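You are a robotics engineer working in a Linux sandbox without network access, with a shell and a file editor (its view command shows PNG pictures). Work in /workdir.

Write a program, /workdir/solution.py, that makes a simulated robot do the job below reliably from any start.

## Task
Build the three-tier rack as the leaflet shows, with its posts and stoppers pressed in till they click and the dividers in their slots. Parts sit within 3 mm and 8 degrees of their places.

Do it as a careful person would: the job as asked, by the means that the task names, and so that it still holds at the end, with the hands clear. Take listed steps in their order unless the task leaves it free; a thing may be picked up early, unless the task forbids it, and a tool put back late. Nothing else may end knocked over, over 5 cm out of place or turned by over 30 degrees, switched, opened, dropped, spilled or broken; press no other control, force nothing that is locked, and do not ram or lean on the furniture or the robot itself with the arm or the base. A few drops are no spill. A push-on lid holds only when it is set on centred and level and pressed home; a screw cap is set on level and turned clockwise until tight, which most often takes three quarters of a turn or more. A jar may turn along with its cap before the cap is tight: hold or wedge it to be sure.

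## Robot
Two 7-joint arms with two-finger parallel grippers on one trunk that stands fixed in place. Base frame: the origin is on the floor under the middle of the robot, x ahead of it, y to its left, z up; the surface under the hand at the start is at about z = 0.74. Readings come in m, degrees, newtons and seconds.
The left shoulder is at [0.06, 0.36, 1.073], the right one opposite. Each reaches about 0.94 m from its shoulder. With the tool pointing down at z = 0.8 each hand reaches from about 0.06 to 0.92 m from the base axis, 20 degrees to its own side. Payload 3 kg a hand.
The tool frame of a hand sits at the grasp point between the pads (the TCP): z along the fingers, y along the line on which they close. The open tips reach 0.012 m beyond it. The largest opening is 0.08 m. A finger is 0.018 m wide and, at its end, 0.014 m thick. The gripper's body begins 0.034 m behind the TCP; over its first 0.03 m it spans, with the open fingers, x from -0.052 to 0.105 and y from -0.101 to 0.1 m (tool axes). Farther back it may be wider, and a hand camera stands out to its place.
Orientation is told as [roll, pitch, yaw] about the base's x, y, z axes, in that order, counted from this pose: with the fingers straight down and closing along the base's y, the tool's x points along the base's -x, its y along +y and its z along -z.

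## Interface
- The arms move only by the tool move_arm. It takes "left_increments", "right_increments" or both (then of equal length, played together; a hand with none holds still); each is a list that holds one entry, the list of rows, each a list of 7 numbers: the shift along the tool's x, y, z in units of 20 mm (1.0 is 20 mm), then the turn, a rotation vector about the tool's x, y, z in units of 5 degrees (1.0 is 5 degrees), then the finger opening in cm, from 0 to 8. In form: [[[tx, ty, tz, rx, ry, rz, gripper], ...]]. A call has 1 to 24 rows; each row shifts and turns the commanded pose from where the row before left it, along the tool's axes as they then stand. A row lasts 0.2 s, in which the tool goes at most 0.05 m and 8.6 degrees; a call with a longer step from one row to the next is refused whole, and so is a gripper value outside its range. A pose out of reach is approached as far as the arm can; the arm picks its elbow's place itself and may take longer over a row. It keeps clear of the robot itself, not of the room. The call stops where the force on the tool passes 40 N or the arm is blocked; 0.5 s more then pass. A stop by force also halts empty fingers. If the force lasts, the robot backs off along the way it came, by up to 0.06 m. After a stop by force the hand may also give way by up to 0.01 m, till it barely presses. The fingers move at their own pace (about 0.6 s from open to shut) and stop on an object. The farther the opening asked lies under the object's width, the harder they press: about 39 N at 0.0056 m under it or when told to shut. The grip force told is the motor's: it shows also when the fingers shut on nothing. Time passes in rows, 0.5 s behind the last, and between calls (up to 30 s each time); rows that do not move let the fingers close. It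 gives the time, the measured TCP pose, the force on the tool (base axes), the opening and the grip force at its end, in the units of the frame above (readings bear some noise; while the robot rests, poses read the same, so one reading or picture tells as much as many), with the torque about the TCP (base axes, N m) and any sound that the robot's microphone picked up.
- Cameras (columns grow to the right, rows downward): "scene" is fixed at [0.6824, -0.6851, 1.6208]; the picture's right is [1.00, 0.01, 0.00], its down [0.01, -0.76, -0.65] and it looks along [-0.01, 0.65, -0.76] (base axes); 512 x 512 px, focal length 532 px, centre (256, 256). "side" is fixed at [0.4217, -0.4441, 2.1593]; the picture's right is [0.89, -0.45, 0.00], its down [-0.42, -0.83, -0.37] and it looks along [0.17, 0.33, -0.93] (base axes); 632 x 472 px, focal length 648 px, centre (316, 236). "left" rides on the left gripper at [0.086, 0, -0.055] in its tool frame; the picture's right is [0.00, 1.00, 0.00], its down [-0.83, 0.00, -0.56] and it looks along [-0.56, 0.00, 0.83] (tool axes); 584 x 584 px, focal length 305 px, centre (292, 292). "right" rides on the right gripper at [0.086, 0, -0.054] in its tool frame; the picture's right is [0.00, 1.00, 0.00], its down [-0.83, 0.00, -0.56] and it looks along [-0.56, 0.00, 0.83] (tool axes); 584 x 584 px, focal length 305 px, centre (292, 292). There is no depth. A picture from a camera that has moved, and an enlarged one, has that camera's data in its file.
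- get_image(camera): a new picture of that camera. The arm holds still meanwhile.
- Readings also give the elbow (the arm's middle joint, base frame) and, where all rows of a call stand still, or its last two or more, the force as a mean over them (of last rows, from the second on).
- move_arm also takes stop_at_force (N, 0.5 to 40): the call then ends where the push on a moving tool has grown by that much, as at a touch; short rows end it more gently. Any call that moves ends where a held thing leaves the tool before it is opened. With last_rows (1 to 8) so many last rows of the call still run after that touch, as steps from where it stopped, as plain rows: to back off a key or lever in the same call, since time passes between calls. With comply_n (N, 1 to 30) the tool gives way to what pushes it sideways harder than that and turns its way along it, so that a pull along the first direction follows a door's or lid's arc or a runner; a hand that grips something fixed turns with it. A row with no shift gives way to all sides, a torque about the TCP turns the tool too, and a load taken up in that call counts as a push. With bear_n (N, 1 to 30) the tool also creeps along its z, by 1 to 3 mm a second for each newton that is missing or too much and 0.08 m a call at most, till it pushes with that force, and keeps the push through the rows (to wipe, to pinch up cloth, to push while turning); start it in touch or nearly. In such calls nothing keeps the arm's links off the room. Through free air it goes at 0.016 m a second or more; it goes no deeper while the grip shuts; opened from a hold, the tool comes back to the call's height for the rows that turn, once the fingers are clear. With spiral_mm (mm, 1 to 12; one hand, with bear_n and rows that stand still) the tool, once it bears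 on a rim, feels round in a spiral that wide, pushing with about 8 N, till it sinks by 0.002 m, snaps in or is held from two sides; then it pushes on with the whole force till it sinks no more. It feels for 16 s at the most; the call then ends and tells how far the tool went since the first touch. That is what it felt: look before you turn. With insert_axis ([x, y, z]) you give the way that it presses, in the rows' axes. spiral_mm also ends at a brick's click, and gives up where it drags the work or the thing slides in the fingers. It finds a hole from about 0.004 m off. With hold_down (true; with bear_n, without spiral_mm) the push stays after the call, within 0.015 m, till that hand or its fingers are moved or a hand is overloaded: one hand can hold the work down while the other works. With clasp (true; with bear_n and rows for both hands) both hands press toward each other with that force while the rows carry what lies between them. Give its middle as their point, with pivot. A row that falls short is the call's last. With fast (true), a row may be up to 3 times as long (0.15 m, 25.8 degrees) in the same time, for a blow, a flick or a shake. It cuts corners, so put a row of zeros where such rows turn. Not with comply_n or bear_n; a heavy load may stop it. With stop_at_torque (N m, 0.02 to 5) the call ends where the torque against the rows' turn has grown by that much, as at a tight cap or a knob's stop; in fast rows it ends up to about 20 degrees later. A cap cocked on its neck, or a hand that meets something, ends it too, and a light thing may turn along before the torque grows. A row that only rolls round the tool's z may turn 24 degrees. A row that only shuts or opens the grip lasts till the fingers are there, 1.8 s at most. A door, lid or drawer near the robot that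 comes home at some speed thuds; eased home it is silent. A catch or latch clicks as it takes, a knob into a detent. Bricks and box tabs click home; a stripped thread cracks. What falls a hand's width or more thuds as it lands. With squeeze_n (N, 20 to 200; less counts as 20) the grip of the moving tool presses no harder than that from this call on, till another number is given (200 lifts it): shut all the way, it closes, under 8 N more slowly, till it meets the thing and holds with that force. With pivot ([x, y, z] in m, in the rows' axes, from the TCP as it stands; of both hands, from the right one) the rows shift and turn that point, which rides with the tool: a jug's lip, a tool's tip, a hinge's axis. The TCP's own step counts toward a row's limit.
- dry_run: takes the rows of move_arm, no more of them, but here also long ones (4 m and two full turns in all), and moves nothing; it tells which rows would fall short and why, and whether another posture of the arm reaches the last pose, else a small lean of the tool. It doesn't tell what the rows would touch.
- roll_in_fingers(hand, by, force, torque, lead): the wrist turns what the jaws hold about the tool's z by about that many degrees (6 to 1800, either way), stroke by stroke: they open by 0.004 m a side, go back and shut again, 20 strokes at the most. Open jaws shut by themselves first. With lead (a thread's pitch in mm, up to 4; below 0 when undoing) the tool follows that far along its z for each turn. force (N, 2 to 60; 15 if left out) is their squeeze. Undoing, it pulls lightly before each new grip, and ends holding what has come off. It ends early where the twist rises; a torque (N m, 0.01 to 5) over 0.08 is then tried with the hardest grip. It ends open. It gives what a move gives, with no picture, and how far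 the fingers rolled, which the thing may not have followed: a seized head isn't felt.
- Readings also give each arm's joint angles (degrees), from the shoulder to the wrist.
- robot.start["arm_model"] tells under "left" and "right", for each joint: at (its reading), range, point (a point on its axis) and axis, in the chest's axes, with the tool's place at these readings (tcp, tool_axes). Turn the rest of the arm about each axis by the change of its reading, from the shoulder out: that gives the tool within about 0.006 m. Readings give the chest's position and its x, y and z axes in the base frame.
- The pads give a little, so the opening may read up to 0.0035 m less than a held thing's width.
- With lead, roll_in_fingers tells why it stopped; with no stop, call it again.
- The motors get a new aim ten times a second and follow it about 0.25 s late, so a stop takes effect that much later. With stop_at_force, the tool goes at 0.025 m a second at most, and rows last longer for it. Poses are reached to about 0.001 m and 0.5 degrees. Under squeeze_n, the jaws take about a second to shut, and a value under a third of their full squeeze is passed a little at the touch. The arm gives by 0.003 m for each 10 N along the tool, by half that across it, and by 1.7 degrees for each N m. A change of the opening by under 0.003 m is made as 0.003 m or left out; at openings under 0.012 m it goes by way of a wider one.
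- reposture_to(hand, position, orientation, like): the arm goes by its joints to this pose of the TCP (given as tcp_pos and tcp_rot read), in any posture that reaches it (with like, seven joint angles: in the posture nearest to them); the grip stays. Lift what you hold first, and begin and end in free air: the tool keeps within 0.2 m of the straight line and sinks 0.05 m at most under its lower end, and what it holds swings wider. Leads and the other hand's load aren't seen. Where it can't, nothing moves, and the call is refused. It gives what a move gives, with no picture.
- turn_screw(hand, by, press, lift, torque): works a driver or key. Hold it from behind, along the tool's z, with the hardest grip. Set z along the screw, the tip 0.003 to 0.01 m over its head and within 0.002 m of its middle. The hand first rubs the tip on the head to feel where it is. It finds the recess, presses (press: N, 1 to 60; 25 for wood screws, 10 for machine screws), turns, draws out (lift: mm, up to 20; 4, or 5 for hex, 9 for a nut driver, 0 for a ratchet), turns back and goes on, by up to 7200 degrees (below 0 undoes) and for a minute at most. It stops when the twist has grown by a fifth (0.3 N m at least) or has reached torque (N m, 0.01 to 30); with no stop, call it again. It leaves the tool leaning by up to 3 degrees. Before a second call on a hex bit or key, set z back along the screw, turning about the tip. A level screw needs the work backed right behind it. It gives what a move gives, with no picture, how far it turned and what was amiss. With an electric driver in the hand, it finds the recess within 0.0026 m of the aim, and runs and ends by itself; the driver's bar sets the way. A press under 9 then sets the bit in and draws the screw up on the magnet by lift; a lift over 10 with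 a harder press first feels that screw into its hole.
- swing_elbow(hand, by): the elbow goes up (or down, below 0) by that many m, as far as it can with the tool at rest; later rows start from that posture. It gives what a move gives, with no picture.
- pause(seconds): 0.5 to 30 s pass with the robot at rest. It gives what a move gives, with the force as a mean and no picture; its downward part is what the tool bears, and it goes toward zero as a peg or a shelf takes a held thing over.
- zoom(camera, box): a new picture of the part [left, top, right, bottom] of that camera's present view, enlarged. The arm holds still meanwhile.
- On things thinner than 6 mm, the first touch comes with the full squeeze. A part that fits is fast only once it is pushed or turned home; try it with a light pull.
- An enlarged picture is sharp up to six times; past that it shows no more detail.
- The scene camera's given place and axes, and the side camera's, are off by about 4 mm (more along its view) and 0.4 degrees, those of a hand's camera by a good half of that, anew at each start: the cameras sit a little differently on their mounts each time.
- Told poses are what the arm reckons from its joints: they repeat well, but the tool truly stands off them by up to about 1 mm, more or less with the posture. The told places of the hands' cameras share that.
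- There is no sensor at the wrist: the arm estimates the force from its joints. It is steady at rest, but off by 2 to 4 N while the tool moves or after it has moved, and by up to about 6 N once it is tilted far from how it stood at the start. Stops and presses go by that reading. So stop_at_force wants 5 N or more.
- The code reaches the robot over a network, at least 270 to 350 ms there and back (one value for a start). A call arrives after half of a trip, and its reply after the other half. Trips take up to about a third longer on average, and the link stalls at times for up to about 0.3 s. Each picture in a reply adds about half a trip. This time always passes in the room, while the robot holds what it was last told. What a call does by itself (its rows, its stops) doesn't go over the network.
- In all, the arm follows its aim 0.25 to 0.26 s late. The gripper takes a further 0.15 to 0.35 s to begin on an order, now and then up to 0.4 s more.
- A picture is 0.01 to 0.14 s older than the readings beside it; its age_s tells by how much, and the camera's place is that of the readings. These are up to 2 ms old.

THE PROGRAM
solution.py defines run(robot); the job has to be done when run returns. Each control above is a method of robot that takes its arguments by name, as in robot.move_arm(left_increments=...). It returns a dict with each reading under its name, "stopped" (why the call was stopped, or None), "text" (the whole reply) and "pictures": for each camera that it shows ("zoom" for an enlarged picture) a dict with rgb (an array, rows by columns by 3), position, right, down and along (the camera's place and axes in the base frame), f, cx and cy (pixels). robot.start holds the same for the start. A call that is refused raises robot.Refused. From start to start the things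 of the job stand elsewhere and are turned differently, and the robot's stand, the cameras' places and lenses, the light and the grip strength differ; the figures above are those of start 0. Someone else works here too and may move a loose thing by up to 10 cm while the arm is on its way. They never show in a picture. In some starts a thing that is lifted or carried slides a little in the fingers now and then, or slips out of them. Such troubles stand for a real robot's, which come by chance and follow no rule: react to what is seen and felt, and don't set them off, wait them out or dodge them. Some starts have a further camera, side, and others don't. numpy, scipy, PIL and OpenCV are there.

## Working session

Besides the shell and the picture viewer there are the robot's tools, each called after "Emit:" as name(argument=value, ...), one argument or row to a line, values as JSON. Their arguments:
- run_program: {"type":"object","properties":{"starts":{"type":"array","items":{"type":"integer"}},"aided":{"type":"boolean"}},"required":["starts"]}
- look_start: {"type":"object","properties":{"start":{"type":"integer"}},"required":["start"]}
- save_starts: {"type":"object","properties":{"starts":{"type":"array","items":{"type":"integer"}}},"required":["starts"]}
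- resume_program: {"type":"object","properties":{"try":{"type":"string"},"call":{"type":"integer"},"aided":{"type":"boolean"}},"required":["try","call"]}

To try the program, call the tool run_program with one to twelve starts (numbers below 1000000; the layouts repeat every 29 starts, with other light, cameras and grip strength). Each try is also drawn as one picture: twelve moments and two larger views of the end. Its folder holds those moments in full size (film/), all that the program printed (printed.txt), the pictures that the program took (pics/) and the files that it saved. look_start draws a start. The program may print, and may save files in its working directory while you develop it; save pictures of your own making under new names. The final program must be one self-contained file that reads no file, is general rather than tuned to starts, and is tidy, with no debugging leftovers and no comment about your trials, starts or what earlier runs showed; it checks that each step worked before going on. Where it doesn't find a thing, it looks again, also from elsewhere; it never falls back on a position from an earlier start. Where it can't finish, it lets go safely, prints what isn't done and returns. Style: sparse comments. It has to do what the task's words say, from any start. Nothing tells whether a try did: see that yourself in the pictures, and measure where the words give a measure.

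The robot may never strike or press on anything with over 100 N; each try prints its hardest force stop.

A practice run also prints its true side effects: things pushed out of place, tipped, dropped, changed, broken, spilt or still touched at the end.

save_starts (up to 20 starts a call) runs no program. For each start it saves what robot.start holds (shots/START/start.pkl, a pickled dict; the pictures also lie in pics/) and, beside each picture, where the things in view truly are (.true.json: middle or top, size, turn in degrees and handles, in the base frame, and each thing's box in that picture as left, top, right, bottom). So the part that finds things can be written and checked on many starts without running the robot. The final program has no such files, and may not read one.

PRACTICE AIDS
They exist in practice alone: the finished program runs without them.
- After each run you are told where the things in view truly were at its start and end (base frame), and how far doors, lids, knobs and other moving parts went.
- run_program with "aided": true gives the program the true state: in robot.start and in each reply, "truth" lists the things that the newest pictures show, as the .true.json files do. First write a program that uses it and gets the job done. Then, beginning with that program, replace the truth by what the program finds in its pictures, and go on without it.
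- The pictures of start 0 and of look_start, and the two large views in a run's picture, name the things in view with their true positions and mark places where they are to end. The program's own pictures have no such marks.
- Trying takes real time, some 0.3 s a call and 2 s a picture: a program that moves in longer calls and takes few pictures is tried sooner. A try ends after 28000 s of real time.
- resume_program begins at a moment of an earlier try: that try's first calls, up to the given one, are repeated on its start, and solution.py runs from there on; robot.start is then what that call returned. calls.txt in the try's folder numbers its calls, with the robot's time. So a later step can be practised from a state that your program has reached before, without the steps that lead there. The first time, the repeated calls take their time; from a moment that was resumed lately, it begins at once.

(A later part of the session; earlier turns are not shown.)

View /tmp/tops.png

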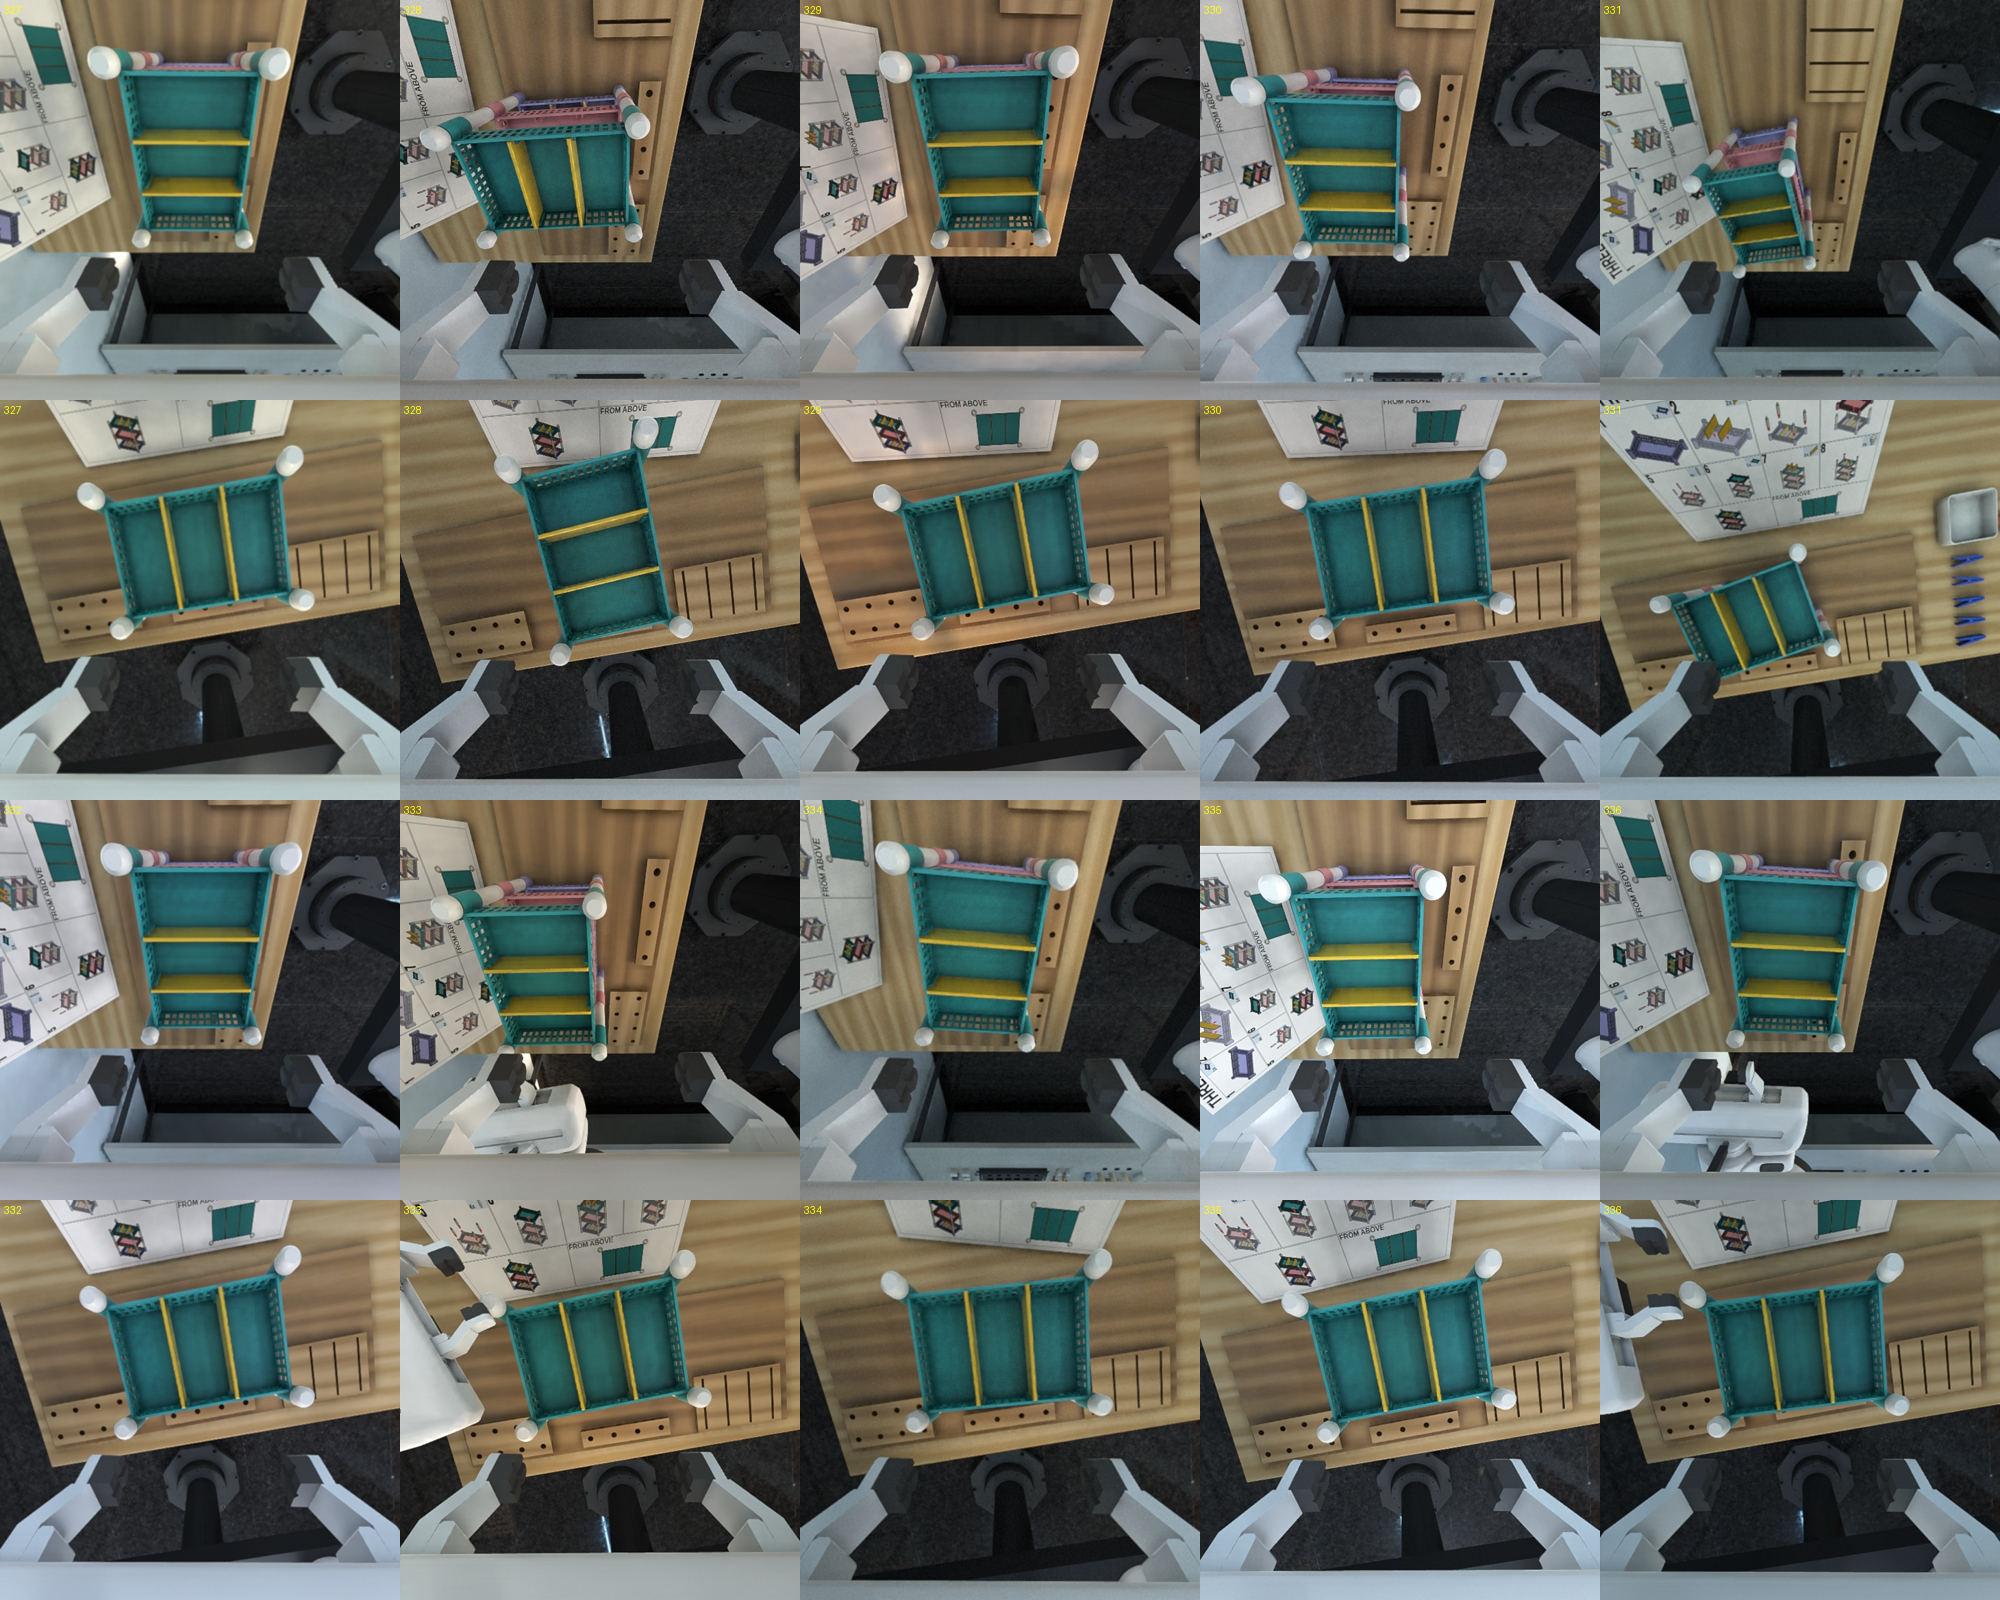

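```bash
cd /workdir; ls -la; ls bak | tail -30; wc solution.py; cmp solution.py bak/final_n.py && echo same; nproc; df -h . | tail -1
```

```text
total 8980
drwxr-xr-x   8 agent agent    4096 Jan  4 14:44 .
drwxr-xr-x  22 root  root     4096 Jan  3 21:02 ..
drwxr-xr-x  16 agent agent    4096 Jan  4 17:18 bak
-rw-r--r--   1 agent agent 8693145 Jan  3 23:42 benches.pkl
-rwxr-xr-x   1 agent agent     257 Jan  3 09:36 build.sh
-rw-r--r--   1 agent agent    2175 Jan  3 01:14 dev.py
-rw-r--r--   1 agent agent    2549 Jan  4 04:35 e1.py
-rw-r--r--   1 agent agent     256 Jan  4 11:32 e2.py
-rw-r--r--   1 agent agent    2038 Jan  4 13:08 e_251.py
-rw-r--r--   1 agent agent    1953 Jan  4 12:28 e_254.py
-rw-r--r--   1 agent agent     502 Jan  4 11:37 e_holes.py
-rw-r--r--   1 agent agent     554 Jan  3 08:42 jt.py
-rw-r--r--   1 agent agent    1187 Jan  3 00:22 lib0.py
-rw-r--r--   1 agent agent     107 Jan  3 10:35 log.txt
-rwxr-xr-x   1 agent agent     127 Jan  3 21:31 mode.sh
-rw-r--r--   1 agent agent     645 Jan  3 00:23 mont.py
-rw-r--r--   1 agent agent     304 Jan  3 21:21 mv.sh
drwxr-xr-x   2 agent agent    4096 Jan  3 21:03 pics
-rw-r--r--   1 agent agent     792 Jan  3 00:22 probe1.py
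-rw-r--r--   1 agent agent    1588 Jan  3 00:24 probe2.py
-rw-r--r--   1 agent agent    1047 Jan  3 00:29 probe3.py
-rw-r--r--   1 agent agent    2612 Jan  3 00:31 probe4.py
-rw-r--r--   1 agent agent    2993 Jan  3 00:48 probe5.py
-rw-r--r--   1 agent agent     949 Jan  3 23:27 probe6.py
drwxr-xr-x 317 agent agent   12288 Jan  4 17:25 runs
drwxr-xr-x  31 agent agent    4096 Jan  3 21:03 shots
-rw-r--r--   1 agent agent  127254 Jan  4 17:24 solution.py
drwxr-xr-x   2 agent agent    4096 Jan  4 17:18 src
drwxr-xr-x   3 agent agent    4096 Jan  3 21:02 start0
-rw-r--r--   1 agent agent     168 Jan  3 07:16 sub.py
-rw-r--r--   1 agent agent     853 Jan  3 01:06 t1.py
-rw-r--r--   1 agent agent     662 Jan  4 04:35 t_178.py
-rw-r--r--   1 agent agent     796 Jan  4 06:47 t_193.py
-rw-r--r--   1 agent agent     759 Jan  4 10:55 t_230.py
-rw-r--r--   1 agent agent     394 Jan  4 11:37 t_238.py
-rw-r--r--   1 agent agent    1123 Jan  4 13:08 t_251.py
-rw-r--r--   1 agent agent    1118 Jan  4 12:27 t_254.py
-rw-r--r--   1 agent agent     465 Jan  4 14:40 t_284.py
-rw-r--r--   1 agent agent    1468 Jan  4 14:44 t_289.py
-rw-r--r--   1 agent agent     694 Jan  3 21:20 t_a.py
-rw-r--r--   1 agent agent    1884 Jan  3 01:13 t_col.py
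-rw-r--r--   1 agent agent    1424 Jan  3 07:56 t_dbg.py
-rw-r--r--   1 agent agent     549 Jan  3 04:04 t_dbg2.py
-rw-r--r--   1 agent agent    1176 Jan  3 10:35 t_drag.py
-rw-r--r--   1 agent agent    1083 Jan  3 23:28 t_edges.py
-rw-r--r--   1 agent agent     396 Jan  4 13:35 t_ends.py
-rw-r--r--   1 agent agent     886 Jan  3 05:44 t_faint.py
-rw-r--r--   1 agent agent    1639 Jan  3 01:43 t_find.py
-rw-r--r--   1 agent agent    1038 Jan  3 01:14 t_fit.py
-rw-r--r--   1 agent agent    1290 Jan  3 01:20 t_fix.py
-rw-r--r--   1 agent agent     711 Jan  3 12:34 t_free.py
-rw-r--r--   1 agent agent    1877 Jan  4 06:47 t_gr.py
-rw-r--r--   1 agent agent    1660 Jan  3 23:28 t_grips.py
-rw-r--r--   1 agent agent    1346 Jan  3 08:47 t_ik.py
-rw-r--r--   1 agent agent    2173 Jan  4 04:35 t_in.py
-rw-r--r--   1 agent agent    1108 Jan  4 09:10 t_insp.py
-rw-r--r--   1 agent agent    1618 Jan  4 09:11 t_insp2.py
-rw-r--r--   1 agent agent    1131 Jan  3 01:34 t_leaf.py
-rw-r--r--   1 agent agent     746 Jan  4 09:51 t_lean.py
-rw-r--r--   1 agent agent     655 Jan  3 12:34 t_map.py
-rw-r--r--   1 agent agent     948 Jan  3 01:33 t_miss.py
-rw-r--r--   1 agent agent    4150 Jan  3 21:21 t_move.py
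-rw-r--r--   1 agent agent     772 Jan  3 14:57 t_multi.py
-rw-r--r--   1 agent agent     362 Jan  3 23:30 t_newb.py
-rw-r--r--   1 agent agent    1003 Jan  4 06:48 t_nw.py
-rw-r--r--   1 agent agent    3559 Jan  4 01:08 t_plan.py
-rw-r--r--   1 agent agent    1712 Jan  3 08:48 t_post.py
-rw-r--r--   1 agent agent    2080 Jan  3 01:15 t_res.py
-rw-r--r--   1 agent agent    1553 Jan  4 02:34 t_ring.py
-rw-r--r--   1 agent agent     737 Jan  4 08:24 t_room.py
-rw-r--r--   1 agent agent     523 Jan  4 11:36 t_s2.py
-rw-r--r--   1 agent agent     882 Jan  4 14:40 t_seam.py
-rw-r--r--   1 agent agent    4773 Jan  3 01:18 t_shape.py
-rw-r--r--   1 agent agent    1699 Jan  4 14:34 t_shift.py
-rw-r--r--   1 agent agent     931 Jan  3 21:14 t_slips.py
-rw-r--r--   1 agent agent     769 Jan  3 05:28 t_slot.py
-rw-r--r--   1 agent agent    2769 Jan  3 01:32 t_stop.py
-rw-r--r--   1 agent agent    1359 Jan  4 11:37 t_survey.py
-rw-r--r--   1 agent agent     716 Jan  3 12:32 t_tilt.py
-rw-r--r--   1 agent agent    1085 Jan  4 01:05 t_track.py
-rw-r--r--   1 agent agent    1505 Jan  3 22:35 t_unused.py
-rw-r--r--   1 agent agent    1278 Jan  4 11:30 t_wb.py
-rw-r--r--   1 agent agent     794 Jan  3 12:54 t_why.py
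-rw-r--r--   1 agent agent     225 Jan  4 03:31 t_x.py
-rw-r--r--   1 agent agent    1078 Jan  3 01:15 t_z.py
-rw-r--r--   1 agent agent    1153 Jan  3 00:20 tab.py
-rw-r--r--   1 agent agent    1899 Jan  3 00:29 vis.py
benches_old.pkl
final_d.py
final_i.py
final_j.py
final_k.py
final_l.py
final_m.py
final_n.py
src_a
src_b
src_c
src_d
src_e
src_f
src_g
src_h
src_i
src_j
src_k
src_l
src_l0
src_m
  2460  15053 127254 solution.py
same
2
/dev/vda        252G   40G   43G  49% /
```

```bash
cd /workdir; sed -n 1,520p solution.py
```

```text
"""Builds the three-tier rack: finds the parts with the hand cameras, plans each grasp and checks each step."""
import itertools
from collections import namedtuple
from dataclasses import dataclass

import cv2
import numpy as np
from scipy import ndimage
from scipy.spatial import ConvexHull
from scipy.spatial.transform import Rotation

MM = 0.001
DEG = np.pi / 180
UP = np.array([0.0, 0.0, 1.0])
DOWN = np.diag([-1.0, 1.0, -1.0])

TABLE = 0.740
BOARD = 0.749
HOLDER = 0.7645
TRAY_HEIGHT = 0.040
TIER = 0.105
PEG = 0.014
SOCKETS = [(x, y) for x in (-0.099, 0.099) for y in (-0.069, 0.069)]
SLOTS = (-0.031, 0.031)
TRAYS = ('lavender', 'pink', 'teal')


def pose(place=(0, 0, 0), turn=None):
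    result = np.eye(4)
    result[:3, 3] = place
    if turn is not None:
        result[:3, :3] = turn
    return result


def spin(vector):
    return Rotation.from_rotvec(vector).as_matrix()


def flat(x, y, z, yaw=0.0):
    return pose((x, y, z), spin(UP * yaw * DEG))


def inverse(frame):
    return pose(-frame[:3, :3].T @ frame[:3, 3], frame[:3, :3].T)


def apply(frame, points):
    return np.asarray(points, float) @ frame[:3, :3].T + frame[:3, 3]


def unit(vector):
    return vector / np.maximum(np.linalg.norm(vector, axis=-1, keepdims=True), 1e-12)


def square(vectors, to):
    return unit(vectors - (vectors * to).sum(-1, keepdims=True) * to)


def between(first, second):
    return np.arccos(np.clip((first * second).sum(-1), -1, 1)) / DEG


def wrap(angle, period=360):
    return (angle + period / 2) % period - period / 2


def heading(vector):
    return np.arctan2(vector[..., 1], vector[..., 0]) / DEG


def lean(frame):
    return between(frame[:3, 2], UP)


class Solid:
    """A convex piece."""

    def __init__(self, points):
        self.points = np.array(points, float)
        self.planes = np.unique(ConvexHull(self.points).equations.round(7), axis=0)
        self.middle = self.points.mean(0)
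        self.radius = np.linalg.norm(self.points - self.middle, axis=1).max()

    def entry(self, origin, rays):
        """How far each ray goes before it enters the piece, infinite where it misses."""
        result = np.full(len(rays), np.inf)
        offset = self.middle - origin
        near = np.flatnonzero(offset @ offset - (rays @ offset) ** 2 < self.radius ** 2)
        if len(near):
            rate = rays[near] @ self.planes[:, :3].T
            gap = self.planes[:, :3] @ origin + self.planes[:, 3]
            reach = -gap / np.where(np.abs(rate) < 1e-9, 1e-9, rate)
            enter = np.where(rate < 0, reach, -np.inf).max(1)
            leave = np.where(rate >= 0, reach, np.inf).min(1)
            result[near] = np.where((enter < leave) & (enter > 0), enter, np.inf)
        return result

    def cloud(self, spacing):
        low, high = self.points.min(0), self.points.max(0)
        axes = [np.linspace(a, b, int(np.ceil((b - a) / spacing)) + 1) for a, b in zip(low, high)]
        grid = np.stack(np.meshgrid(*axes), -1).reshape(-1, 3)
        depth = (grid @ self.planes[:, :3].T + self.planes[:, 3]).max(1)
        return np.vstack([self.points[::1 + len(self.points) // 40], grid[(depth < 1e-5) & (depth > -0.6 * spacing)]])


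def block(xs, ys, zs):
    return Solid(np.array(list(itertools.product(xs, ys, zs))) * MM)


def turned(profile, x=0.0, y=0.0):
    """A lathed piece from (height, radius) pairs in mm."""
    angles = np.arange(32) * np.pi / 16
    return Solid([(x + r * MM * np.cos(a), y + r * MM * np.sin(a), z * MM) for z, r in profile for a in angles])


def wall(along, across, side):
    corners = [(end * (along - inset), side * (across - inset - thick), z) for end in (-1, 1) for thick in (0, 3)
               for inset, z in ((0.9, 1.5), (0, 40.2))]
    return Solid(np.array(corners)[:, [0, 1, 2] if along > across else [1, 0, 2]] * MM)


SHAPES = {
    'tray': [block((-89, 89), (-59, 59), (1, 4))]
            + [wall(*size, side) for size in ((93, 63), (63, 93)) for side in (-1, 1)]
            + [turned([(0, 10.5), (40, 10.5)], x, y) for x, y in SOCKETS],
    'divider': [Solid([np.array([a * (59.5 - cut), b * (1.9 - cut), 20 + c * (19 + cut)]) * MM
                       for a, b, c in itertools.product((-1, 1), repeat=3) for cut in (0, 1)])],
    'post': [turned([(0, 5), (1.5, 6), (14, 6)]), turned([(14, 9), (79, 9)]), turned([(79, 5), (88, 5), (91, 3)])],
    'stopper': [turned([(0, 5), (1.5, 6), (14, 6)]), turned([(14, 9), (17, 11), (28, 11), (33, 7)])],
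}


class Thing:
    """A part of the kit. Its frame lies at its underside, or at the tip of its lower peg."""

    def __init__(self, kind, colour, frame):
        self.kind, self.colour, self.pose = kind, colour, frame
        self.solids = SHAPES[kind]
        self.tray = None
        self.failed, self.laid = [], []

    @property
    def middle(self):
        return apply(self.pose, UP * {'post': 0.0455, 'stopper': 0.0225}.get(self.kind, 0.02))

    @property
    def upright(self):
        return lean(self.pose) < 40

    def __str__(self):
        return f'{self.colour} {self.kind}'


PALM = [block((-20, 20), (-101, 101), (-110, -34)), block((-52, -20), (-17, 17), (-85, -46))]
WRIST = [block((75, 110), (-13, 13), (-84, -50)), block((20, 100), (-13, 13), (-105, -70)),
         turned([(-270, 48), (-110, 48)]), turned([(-160, 30), (-116, 30)], -0.043, 0.043)]


def fingers(opening):
    return [Solid([(x * MM, side * (opening / 2 + y * MM), z * MM) for x in (-9, 9)
                   for y, z in ((0, 12), (12, 12), (14.5, 9), (14.5, -7), (26, -22), (26, -34), (0, -34))])
            for side in (-1, 1)]


def ramp(value, zero, one):
    return np.clip((value - zero) / (one - zero), 0, 1)


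def sample(image, pixels):
    """Bilinear values at picture coordinates, shaped (rows, columns, 2)."""
    at = (pixels - 0.5).astype(np.float32)
    return cv2.remap(image, at[..., 0], at[..., 1], cv2.INTER_LINEAR, borderMode=cv2.BORDER_REPLICATE)


def nudge(frame, twist):
    """The motion by a small shift and turn given in the axes of a frame."""
    origin, axes = frame[:3, 3], frame[:3, :3]
    turn = spin(axes @ twist[3:])
    return pose(origin + axes @ twist[:3] - turn @ origin, turn)


def spread(shift, turn):
    return np.concatenate([np.broadcast_to(shift, 3) * MM, np.broadcast_to(turn, 3) * DEG])


def camera_pose(picture):
    axes = np.column_stack([picture['right'], picture['down'], picture['along']])
    return pose(picture['position'], Rotation.from_matrix(axes).as_matrix())


def chroma(rgb):
    red, green, blue = np.moveaxis(np.log(rgb + 4), -1, 0)
    return red - green, blue - green, rgb[..., 1]


class Eye:
    """A hand camera's mounting error and colour cast."""

    def __init__(self, picture):
        self.trim = np.eye(4)
        # The hand's white body at the foot of the picture gives a first idea of how the table will look.
        u, v, light = chroma(np.median(picture['rgb'][-12:], axis=(0, 1)))
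        self.woods = [(u + 0.18, v - 0.3, 0.55 * light)]


class Shot:
    def __init__(self, picture, eye, hands):
        self.eye, self.hands = eye, hands
        self.told = camera_pose(picture)
        self.drift = np.eye(4)
        self.f = picture['f']
        self.centre = np.array([picture['cx'], picture['cy']], float)
        self.rgb = cv2.GaussianBlur(np.asarray(picture['rgb'], np.float32), (0, 0), 0.7)
        self.size = np.array(self.rgb.shape[1::-1])
        self.wood = self.find_wood()
        self.maps = {}

    @property
    def pose(self):
        return self.told @ self.eye.trim @ self.drift

    def project(self, points):
        local = apply(inverse(self.pose), points)
        depth = local[..., 2]
        return self.centre + self.f * local[..., :2] / np.maximum(depth, 1e-3)[..., None], depth

    def rays(self, pixels):
        local = np.concatenate([(pixels - self.centre) / self.f, np.ones_like(pixels[..., :1])], -1)
        return unit(local) @ self.pose[:3, :3].T

    def within(self, pixels, margin=3):
        return ((pixels > margin) & (pixels < self.size - margin)).all(-1)

    def find_wood(self):
        """The table's colour, which serves as the white balance."""
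        u, v, light = chroma(self.rgb[::4, ::4])
        usual = np.median(self.eye.woods, axis=0) + (0.03, -0.075, 0)
        wood = (np.abs(u - usual[0]) < 0.175) & (np.abs(v - usual[1]) < 0.225) & (light > 35) & (light < 215)
        if wood.mean() > 0.04:
            self.eye.woods.append([np.median(channel[wood]) for channel in (u, v, light)])
        return (np.median(self.eye.woods, axis=0) + self.eye.woods[-1]) / 2

    def likeness(self, colour):
        """How much each pixel looks like this colour, from 0 to 1."""
        if colour not in self.maps:
            u, v, light = chroma(self.rgb)
            u, v, light = u - self.wood[0] + 0.18, v - self.wood[1] - 0.28, light / self.wood[2]
            if colour == 'white':
                warm = (u - v) / 0.46
                value = (ramp(warm, 0.80, 0.35) * ramp(warm, -0.65, -0.35)
                         * ramp(np.abs(u + 0.63 * v), 0.26, 0.13) * ramp(light, 0.38, 0.62))
            elif colour == 'wood':
                value = ramp(u - v, 0.05, 0.2) * ramp(light, 0.3, 0.5)
            elif colour == 'lavender':
                value = ramp(v, 0.06, 0.22) * ramp(v, 0.85, 0.65) * ramp(u, 0.26, 0.12) * ramp(u, -0.45, -0.25)
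                value = value * ramp(light, 0.15, 0.3)
            elif colour == 'pink':
                value = ramp(u + 0.63 * v, 0.12, 0.32) * ramp(u, 0.12, 0.26) * ramp(v, -0.2, -0.08)
                value = value * ramp(light, 0.1, 0.2)
            elif colour == 'teal':
                value = ramp(u, -0.2, -0.5) * ramp(v, 0.55, 0.35) * ramp(v, -0.45, -0.25)
            else:
                value = ramp(v + 1.2 * u, -0.24, -0.48) * ramp(u, -0.12, 0.02)
            self.maps[colour] = value.astype(np.float32)
        return self.maps[colour]

    def cast(self, rays, frame, solids):
        back = inverse(frame)
        origin, local = apply(back, self.pose[:3, 3]), rays @ back[:3, :3].T
        return np.min([solid.entry(origin, local) for solid in solids], axis=0)

    def free_range(self, scene, colour):
        """How far the view is open at every third pixel, which is not at all toward known things of this colour."""
        pixels = np.moveaxis(np.indices(self.size[::-1] // 3 + 1)[::-1], 0, -1) * 3 + 1.5
        rays = self.rays(pixels.reshape(-1, 2))
        reach, blind = np.full(len(rays), np.inf), np.zeros(len(rays), bool)
        for thing in scene:
            hit = self.cast(rays, thing.pose, thing.solids)
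            blind, reach = np.where(hit < reach, thing.colour == colour, blind), np.minimum(reach, hit)
        for frame, solids in self.hands:
            blind |= np.isfinite(self.cast(rays, frame, solids))
        blind = ndimage.binary_dilation(blind.reshape(pixels.shape[:2]))
        return np.where(blind, 0, reach.reshape(blind.shape))

    def cover(self, bodies, grow=0):
        """The pixels that these posed solids take up."""
        mask = np.zeros(self.size[::-1], np.uint8)
        for frame, solids in bodies:
            for solid in solids:
                local = apply(inverse(self.pose) @ frame, solid.points)
                front, behind = local[local[:, 2] > 0.004], local[local[:, 2] <= 0.004]
                if len(front):
                    cuts = [a + (b - a) * (a[2] - 0.004) / (a[2] - b[2]) for a in front[:8] for b in behind[:8]]
                    local = np.vstack([front, *cuts])
                    pixels = np.clip(self.centre + self.f * local[:, :2] / local[:, 2:], -20000, 20000)
                    cv2.fillConvexPoly(mask, cv2.convexHull(pixels.astype(np.int32)), 1)
        if grow:
            mask = cv2.dilate(mask, np.ones((2 * grow + 1, 2 * grow + 1), np.uint8))
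        return mask

    def outline(self, thing, scene, faint=False):
        """Points on the thing's silhouette that should show, with their pixels and outward normals."""
        points, normals = [], []
        for solid in thing.solids:
            corners = apply(thing.pose, solid.points)
            pixels, depth = self.project(corners)
            if depth.min() < 0.02 or (pixels.max(0) < 0).any() or (pixels.min(0) > self.size).any():
                continue
            a = cv2.convexHull(pixels.astype(np.float32), returnPoints=False).ravel()
            b = np.roll(a, -1)
            run = pixels[b] - pixels[a]
            length = np.linalg.norm(run, axis=1)
            ends = np.cumsum(length)
            stops = np.arange(1.0, ends[-1], max(3.0, 1.5 * MM * self.f / depth.mean()))
            side = np.searchsorted(ends, stops)
            part = (1 - (ends[side] - stops) / length[side])[:, None]
            normal = unit(run[side])[:, ::-1] * (1, -1)
            outward = np.sign(((pixels[a[side]] - pixels[a].mean(0)) * normal).sum(1))
            points.append(corners[a[side]] * (1 - part) + corners[b[side]] * part)
            normals.append(normal * outward[:, None])
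        if not points:
            return np.zeros((0, 3)), np.zeros((0, 2)), np.zeros((0, 2))
        points, normals = np.vstack(points), np.vstack(normals)
        pixels, depth = self.project(points)
        keep = self.within(pixels, 6)
        points, normals, pixels, depth = points[keep], normals[keep], pixels[keep], depth[keep]
        outside = self.rays(pixels + normals * np.maximum(2, MM * self.f / depth)[:, None])
        direct = self.rays(pixels)
        distance = np.linalg.norm(points - self.pose[:3, 3], axis=1)
        clear = np.ones(len(points), bool)
        for other in scene:
            hit = self.cast(outside, other.pose, other.solids)
            blends = other is thing or (other.colour == thing.colour and not faint)
            clear &= np.isinf(hit) if blends else hit > distance + 4 * MM * (other.colour == thing.colour)
            if other is not thing:
                clear &= self.cast(direct, other.pose, other.solids) > distance - MM
        for frame, solids in self.hands:
            clear &= np.isinf(self.cast(outside, frame, solids)) & (self.cast(direct, frame, solids) > distance)
        return points[clear], pixels[clear], normals[clear]

    def edges(self, thing, scene, span, faint=False):
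        """How far the seen edge lies outside the expected one in m, and how that changes as each point moves."""
        faint = faint and thing.colour == 'white'
        points, pixels, normals = self.outline(thing, scene, faint)
        if not len(points):
            return points, points, np.zeros(0), np.zeros(0)
        local = apply(inverse(self.pose), points)
        grain = local[:, 2] / self.f
        step = np.maximum(span / grain, 2.5) / 10
        ticks = np.arange(-16, 17)
        line = pixels[:, None] + normals[:, None] * (step[:, None] * ticks)[..., None]
        total = np.cumsum(sample(self.likeness(thing.colour), line), axis=1)
        at = np.arange(6, 27)
        inside = (total[:, at - 1] - total[:, at - 5]) / 4
        drop = inside - (total[:, at + 6] - total[:, at]) / 6
        if faint:
            u, v, light = chroma(sample(self.rgb, line))
            tone = np.cumsum(np.dstack([3 * u, 3 * v, np.log(light + 4)]), axis=1)
            jump = np.linalg.norm(tone[:, at - 1] - tone[:, at - 4] - tone[:, at + 3] + tone[:, at], axis=2) / 3
            drop = np.maximum(drop, 0.7 * ramp(inside, 0.2, 0.6) * jump / (jump + 0.2))
        best = np.argmax(drop * (1 - 0.002 * ticks[at] ** 2), axis=1)
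        found = (drop[np.arange(len(best)), best] > 0.3) & (best > 0) & (best < 20)
        offset = ticks[at][best] * step

        fine = np.maximum(0.5, step / 2)[:, None] * np.arange(-6, 7)
        line = pixels[:, None] + normals[:, None] * (offset[:, None] + fine)[..., None]
        change = np.diff(sample(self.rgb, line) ** 1.5, axis=1)
        way = unit(change[:, 2:-2].sum(1))
        slope = (change * way[:, None]).sum(2)
        slope = np.maximum(slope - 0.4 * slope[:, 2:-2].max(1, keepdims=True), 0) + 1e-6
        offset = offset + (slope * (fine[:, 1:] + fine[:, :-1]) / 2).sum(1) / slope.sum(1)

        across = np.column_stack([normals, -(normals * local[:, :2]).sum(1) / local[:, 2]]) @ self.pose[:3, :3].T
        return points, across, np.where(found, offset * grain, np.nan), grain


class Loose:
    """Things that a fit may move as one, about a frame and within a prior spread."""

    def __init__(self, things, frame, sigma):
        self.things, self.frame, self.sigma = things, frame, sigma


def fit(shots, scene, groups, spans=(6, 3, 1.5), drifts=None, trim=None, faint=False):
    """Lays the outlines of the groups on the pictures. Gives each thing's count of points and the share that fit."""
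    drifts = drifts or {}
    eyes = list({id(shot.eye): shot.eye for shot in shots}.values()) if trim is not None else []
    owners = [*groups, *drifts, *eyes]
    column = {id(owner): 6 * k for k, owner in enumerate(owners)}
    sigma = np.concatenate([group.sigma for group in groups] + list(drifts.values()) + [trim] * len(eyes))
    sigma = np.maximum(sigma, 1e-7)
    total = np.zeros(len(sigma))

    def lever(points, across, frame):
        return np.hstack([across @ frame[:3, :3], np.cross(points - frame[:3, 3], across) @ frame[:3, :3]])

    for span in spans:
        blocks, tally = [], {thing: [0, 0] for group in groups for thing in group.things}
        for shot, group in itertools.product(shots, groups):
            for thing in group.things:
                points, across, offset, grain = shot.edges(thing, scene, span * MM, faint)
                tally[thing][0] += len(offset)
                found = np.isfinite(offset)
                if found.sum() < 4:
                    continue
                points, across = points[found], across[found]
                rows = np.zeros((len(points), len(sigma)))
                rows[:, column[id(group)]:][:, :6] = lever(points, across, group.frame)
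                for owner in (shot, shot.eye):
                    if id(owner) in column:
                        rows[:, column[id(owner)]:][:, :6] = -lever(points, across, shot.pose)
                noise = np.hypot(0.12 * MM, 0.35 * grain[found])
                blocks.append((thing, rows * sigma, offset[found], noise, min(1.0, 25 / len(points))))
        if not blocks:
            break
        rows, offset, noise = (np.concatenate([entry[k] for entry in blocks]) for k in (1, 2, 3))
        share = np.concatenate([np.full(len(entry[2]), entry[4]) for entry in blocks])
        move = np.zeros(len(sigma))
        for width in (0.6, 0.3, 0.15, 0.08):
            scale = np.maximum(width * span * MM, 2 * noise)
            weight = share / noise ** 2 / (1 + ((offset - rows @ move) / scale) ** 2) ** 2
            move = np.linalg.solve(rows.T @ (rows * weight[:, None]) + np.eye(len(sigma)),
                                   rows.T @ (offset * weight) - total)
        total += move
        for thing, rows, offset, noise, _ in blocks:
            tally[thing][1] += int((np.abs(offset - rows @ move) < 0.3 * MM + 2 * noise).sum())
        for owner, twist in zip(owners, (move * sigma).reshape(-1, 6)):
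            if isinstance(owner, Loose):
                motion = nudge(owner.frame, twist)
                owner.frame = pose(apply(motion, owner.frame[:3, 3]), owner.frame[:3, :3])
                for thing in owner.things:
                    thing.pose = motion @ thing.pose
            elif isinstance(owner, Shot):
                owner.drift = owner.drift @ nudge(np.eye(4), twist)
            else:
                owner.trim = owner.trim @ nudge(np.eye(4), twist)
    return {thing: (seen, good / max(seen, 1)) for thing, (seen, good) in tally.items()}


CELL = 0.002
CORNER = np.array([0.34, -0.76])
CELLS = (400, 740)
FLOOR = CORNER + CELL * np.moveaxis(np.indices(CELLS), 0, -1)
FIXTURES = [block((-34, 285), (-390, 390), (-9, 0)), block((-21, 21), (-105, 105), (0, 15.5)),
            block((-21, 76), (178, 375), (0, 15.5)), block((-32, 106), (-366, -170), (0, 12.5))]
POST_HOLES = [(x, y) for x in (0.0, 0.055) for y in (0.199, 0.251, 0.303, 0.355)]
DIVIDER_HOLES = [(0.037, y) for y in (-0.190, -0.242, -0.294, -0.346)]
STOPPER_HOLES = [(0.0, y) for y in (-0.084, -0.028, 0.028, 0.084)]
COUNTS = {'tray': 3, 'post': 8, 'divider': 4, 'stopper': 4}
RADIUS = {'post': 0.009, 'stopper': 0.011}
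SKINS = {kind: np.vstack([solid.cloud(0.0013) for solid in solids]) for kind, solids in SHAPES.items()}
LEAFLET = Solid([(up * 0.5 + back, across, up * 0.866) for up in (0, 0.297) for across in (-0.21, 0.21)
                 for back in (0, 0.004)])


def cell_of(points):
    index = np.rint((points[..., :2] - CORNER) / CELL).astype(int)
    return np.clip(index[..., 0], 0, CELLS[0] - 1), np.clip(index[..., 1], 0, CELLS[1] - 1)


def disc(radius):
    size = 2 * int(round(radius / CELL)) + 1
    return cv2.getStructuringElement(cv2.MORPH_ELLIPSE, (size, size))


def chart(shots, colour, heights, hidden=()):
    """A map from above of where the colour shows at all of these heights."""
    total, count = np.zeros(CELLS), np.full(CELLS, 1e-3)
    for shot in shots:
        blind = shot.cover(shot.hands + [(thing.pose, thing.solids) for thing in hidden], 3)
        value, weight = 1.0, 1.0
        for height in heights:
            pixels, depth = shot.project(np.dstack([FLOOR, np.full(CELLS, height)]))
            pixels = np.clip(pixels, -10, 3000)
            value = np.minimum(value, sample(shot.likeness(colour), pixels))
            weight = weight * (shot.within(pixels) & (depth > 0.04) & (sample(blind, pixels) == 0))
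        above = max(shot.pose[2, 3] - heights[0], 0.01)
        weight = weight * above / (above ** 2 + ((FLOOR - shot.pose[:2, 3]) ** 2).sum(-1))
        total += weight * value
        count += weight
    return (total / count).astype(np.float32)


def peaks(image, length, width, margin, turns, count, least):
    """The places (x, y, yaw) where a rectangle of this size stands out on a chart."""
    reach = int((np.hypot(length, width) / 2 + 2 * margin) / CELL) + 1
    x, y = (np.indices((2 * reach + 1,) * 2) - reach) * CELL
    best, angle, shapes = np.full(CELLS, -1.0), np.zeros(CELLS, int), []
    for k in range(turns):
        cos, sin = np.cos(np.pi * k / turns), np.sin(np.pi * k / turns)
        gap = np.maximum(np.abs(x * cos + y * sin) - length / 2, np.abs(y * cos - x * sin) - width / 2)
        inside, ring = gap <= 1e-6, (gap > 0.4 * margin) & (gap <= 1.4 * margin)
        score = cv2.filter2D(image, -1, (inside / inside.sum() - ring / ring.sum()).astype(np.float32))
        angle[score > best], best = k, np.maximum(best, score)
        shapes.append(gap <= min(width / 2 + 0.006, 0.012) + 0.004)
    best = np.pad(best, reach, constant_values=-1)
    found = []
    while len(found) < count and best.max() > least:
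        i, j = np.array(np.unravel_index(best.argmax(), best.shape)) - reach
        found.append((*FLOOR[i, j], 180 * angle[i, j] / turns))
        best[i:i + 2 * reach + 1, j:j + 2 * reach + 1][shapes[angle[i, j]]] = -1
    return found


def level_trays(shots, colour, height):
    image = cv2.morphologyEx(chart(shots, colour, (height + 0.005, height + 0.036)), cv2.MORPH_CLOSE, disc(0.006))
    return [Thing('tray', colour, flat(x, y, height, yaw))
            for x, y, yaw in peaks(image, 0.186, 0.126, 0.012, 45, 1, 0.25)]


def centred(kind, colour, middle, turn):
    thing = Thing(kind, colour, pose(turn=turn))
    thing.pose[:3, 3] = middle - thing.middle
    return thing


def moved(thing, shift):
    return Thing(thing.kind, thing.colour, pose(shift) @ thing.pose)
```

Emit:
run_program(
  starts=[337],
)

```text
start 337: the program ran to its end; ended at 1225 s after 558 calls; force stops 0; side effects: none; picture: runs/067_start337/film.png
truly, at the start (base frame, m): lavender rack tray middle [0.813, -0.052, 0.769], turned 13.0 degrees; pink rack tray middle [0.837, 0.183, 0.769], turned -91.0 degrees; teal rack tray middle [0.837, -0.347, 0.769], turned -91.0 degrees; yellow divider middle [0.675, -0.269, 0.769], turned -91.0 degrees; yellow divider middle [0.674, -0.321, 0.769], turned -91.0 degrees; yellow divider middle [0.673, -0.373, 0.769], turned -91.0 degrees; yellow divider middle [0.673, -0.425, 0.769], turned -91.0 degrees; white rack post middle [0.646, 0.276, 0.796], turned 179.0 degrees; white rack post middle [0.645, 0.224, 0.796], turned 179.0 degrees; white rack post middle [0.644, 0.172, 0.796], turned 179.0 degrees; white rack post middle [0.643, 0.12, 0.796], turned 179.0 degrees; white rack post middle [0.701, 0.275,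 0.796], turned 179.0 degrees; white rack post middle [0.7, 0.223, 0.796], turned 179.0 degrees; white rack post middle [0.699, 0.171, 0.796], turned 179.0 degrees; white rack post middle [0.698, 0.119, 0.796], turned 179.0 degrees; white corner stopper middle [0.581, -0.132, 0.75], turned -173.0 degrees
truly, at the end (base frame, m): lavender rack tray middle [0.758, -0.07, 0.769], turned 85.0 degrees; pink rack tray middle [0.759, -0.069, 0.874], turned -95.0 degrees; teal rack tray middle [0.759, -0.069, 0.979], turned -95.0 degrees; yellow divider middle [0.756, -0.101, 0.773], turned -95.0 degrees; yellow divider middle [0.762, -0.039, 0.773], turned -95.0 degrees; yellow divider middle [0.757, -0.1, 0.983], turned -95.0 degrees; yellow divider middle [0.762, -0.038, 0.983], turned -95.0 degrees; white rack post middle [0.836, 0.022, 0.821], turned 116.0 degrees; white rack post middle [0.699, 0.035, 0.821], turned 175.0 degrees; white rack post middle [0.681, -0.162, 0.926], turned -169.0 degrees; white rack post middle [0.818, -0.175, 0.821], turned 171.0 degrees; white rack post middle [0.681, -0.162, 0.821], turned 174.0 degrees; white rack post middle [0.837, 0.023, 0.926], turned -81.0 degrees; white rack post middle [0.699, 0.035, 0.926], turned 174.0 degrees; white rack post middle [0.819, -0.174, 0.926], turned 145.0 degrees; white corner stopper middle [0.681, -0.161, 1.002], turned -32.0 degrees
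The rack is built.
```

```bash
cd /workdir; cat build.sh; cat mode.sh; ls -la src; wc -l src/*
```

```text
#!/bin/sh
# build.sh [final]
cd /workdir
if [ "$1" = final ]; then cat src/*.py | grep -v '  #D$' | sed 's/^\( *\)#F /\1/' > solution.py; else cat src/*.py > solution.py; fi
python3 -c "import ast;ast.parse(open('solution.py').read())" && wc -l solution.py
#!/bin/sh
sed -i '$d' /workdir/src/15_dev.py; echo "DROPS, SEED, RESUME = $1  #D" >> /workdir/src/15_dev.py; /workdir/build.sh
total 160
drwxr-xr-x 2 agent agent  4096 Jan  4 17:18 .
drwxr-xr-x 8 agent agent  4096 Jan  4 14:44 ..
-rw-r--r-- 1 agent agent  5574 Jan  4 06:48 10_geometry.py
-rw-r--r-- 1 agent agent  4613 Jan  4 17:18 15_dev.py
-rw-r--r-- 1 agent agent 14142 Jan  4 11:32 20_vision.py
-rw-r--r-- 1 agent agent 24798 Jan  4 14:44 30_bench.py
-rw-r--r-- 1 agent agent 17750 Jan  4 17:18 40_arm.py
-rw-r--r-- 1 agent agent 17389 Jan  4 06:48 50_planning.py
-rw-r--r-- 1 agent agent 52204 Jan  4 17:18 60_job.py
   163 src/10_geometry.py
    68 src/15_dev.py
   275 src/20_vision.py
   440 src/30_bench.py
   347 src/40_arm.py
   314 src/50_planning.py
   973 src/60_job.py
  2580 total
```

View /workdir/runs/067_start337/film.png

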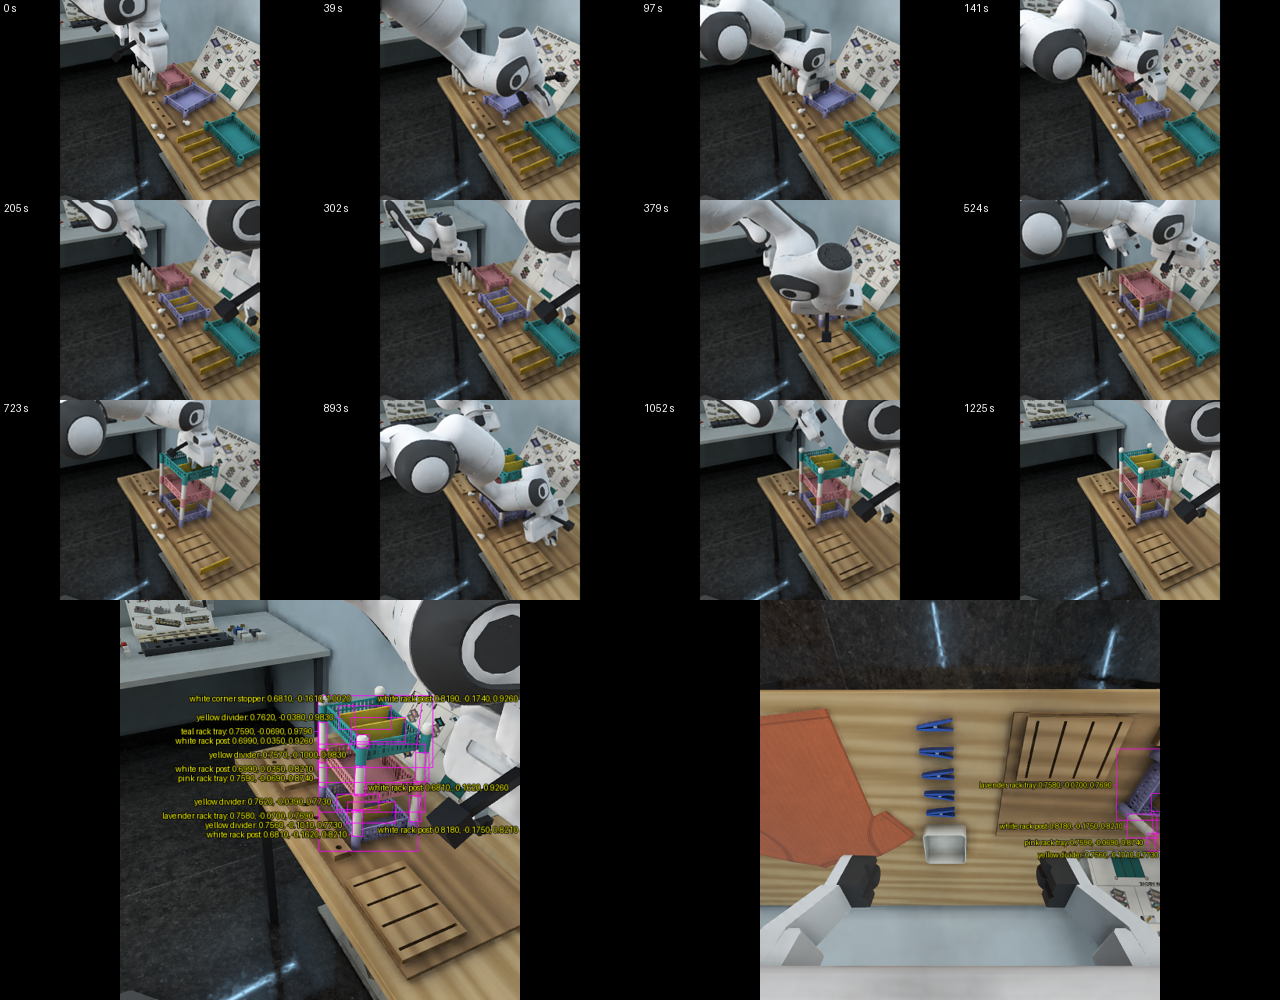

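```bash
cd /workdir; cmp solution.py bak/final_n.py && echo unchanged; cat runs/067_start337/printed.txt | tail -20
```

```text
unchanged
The rack is built.
```

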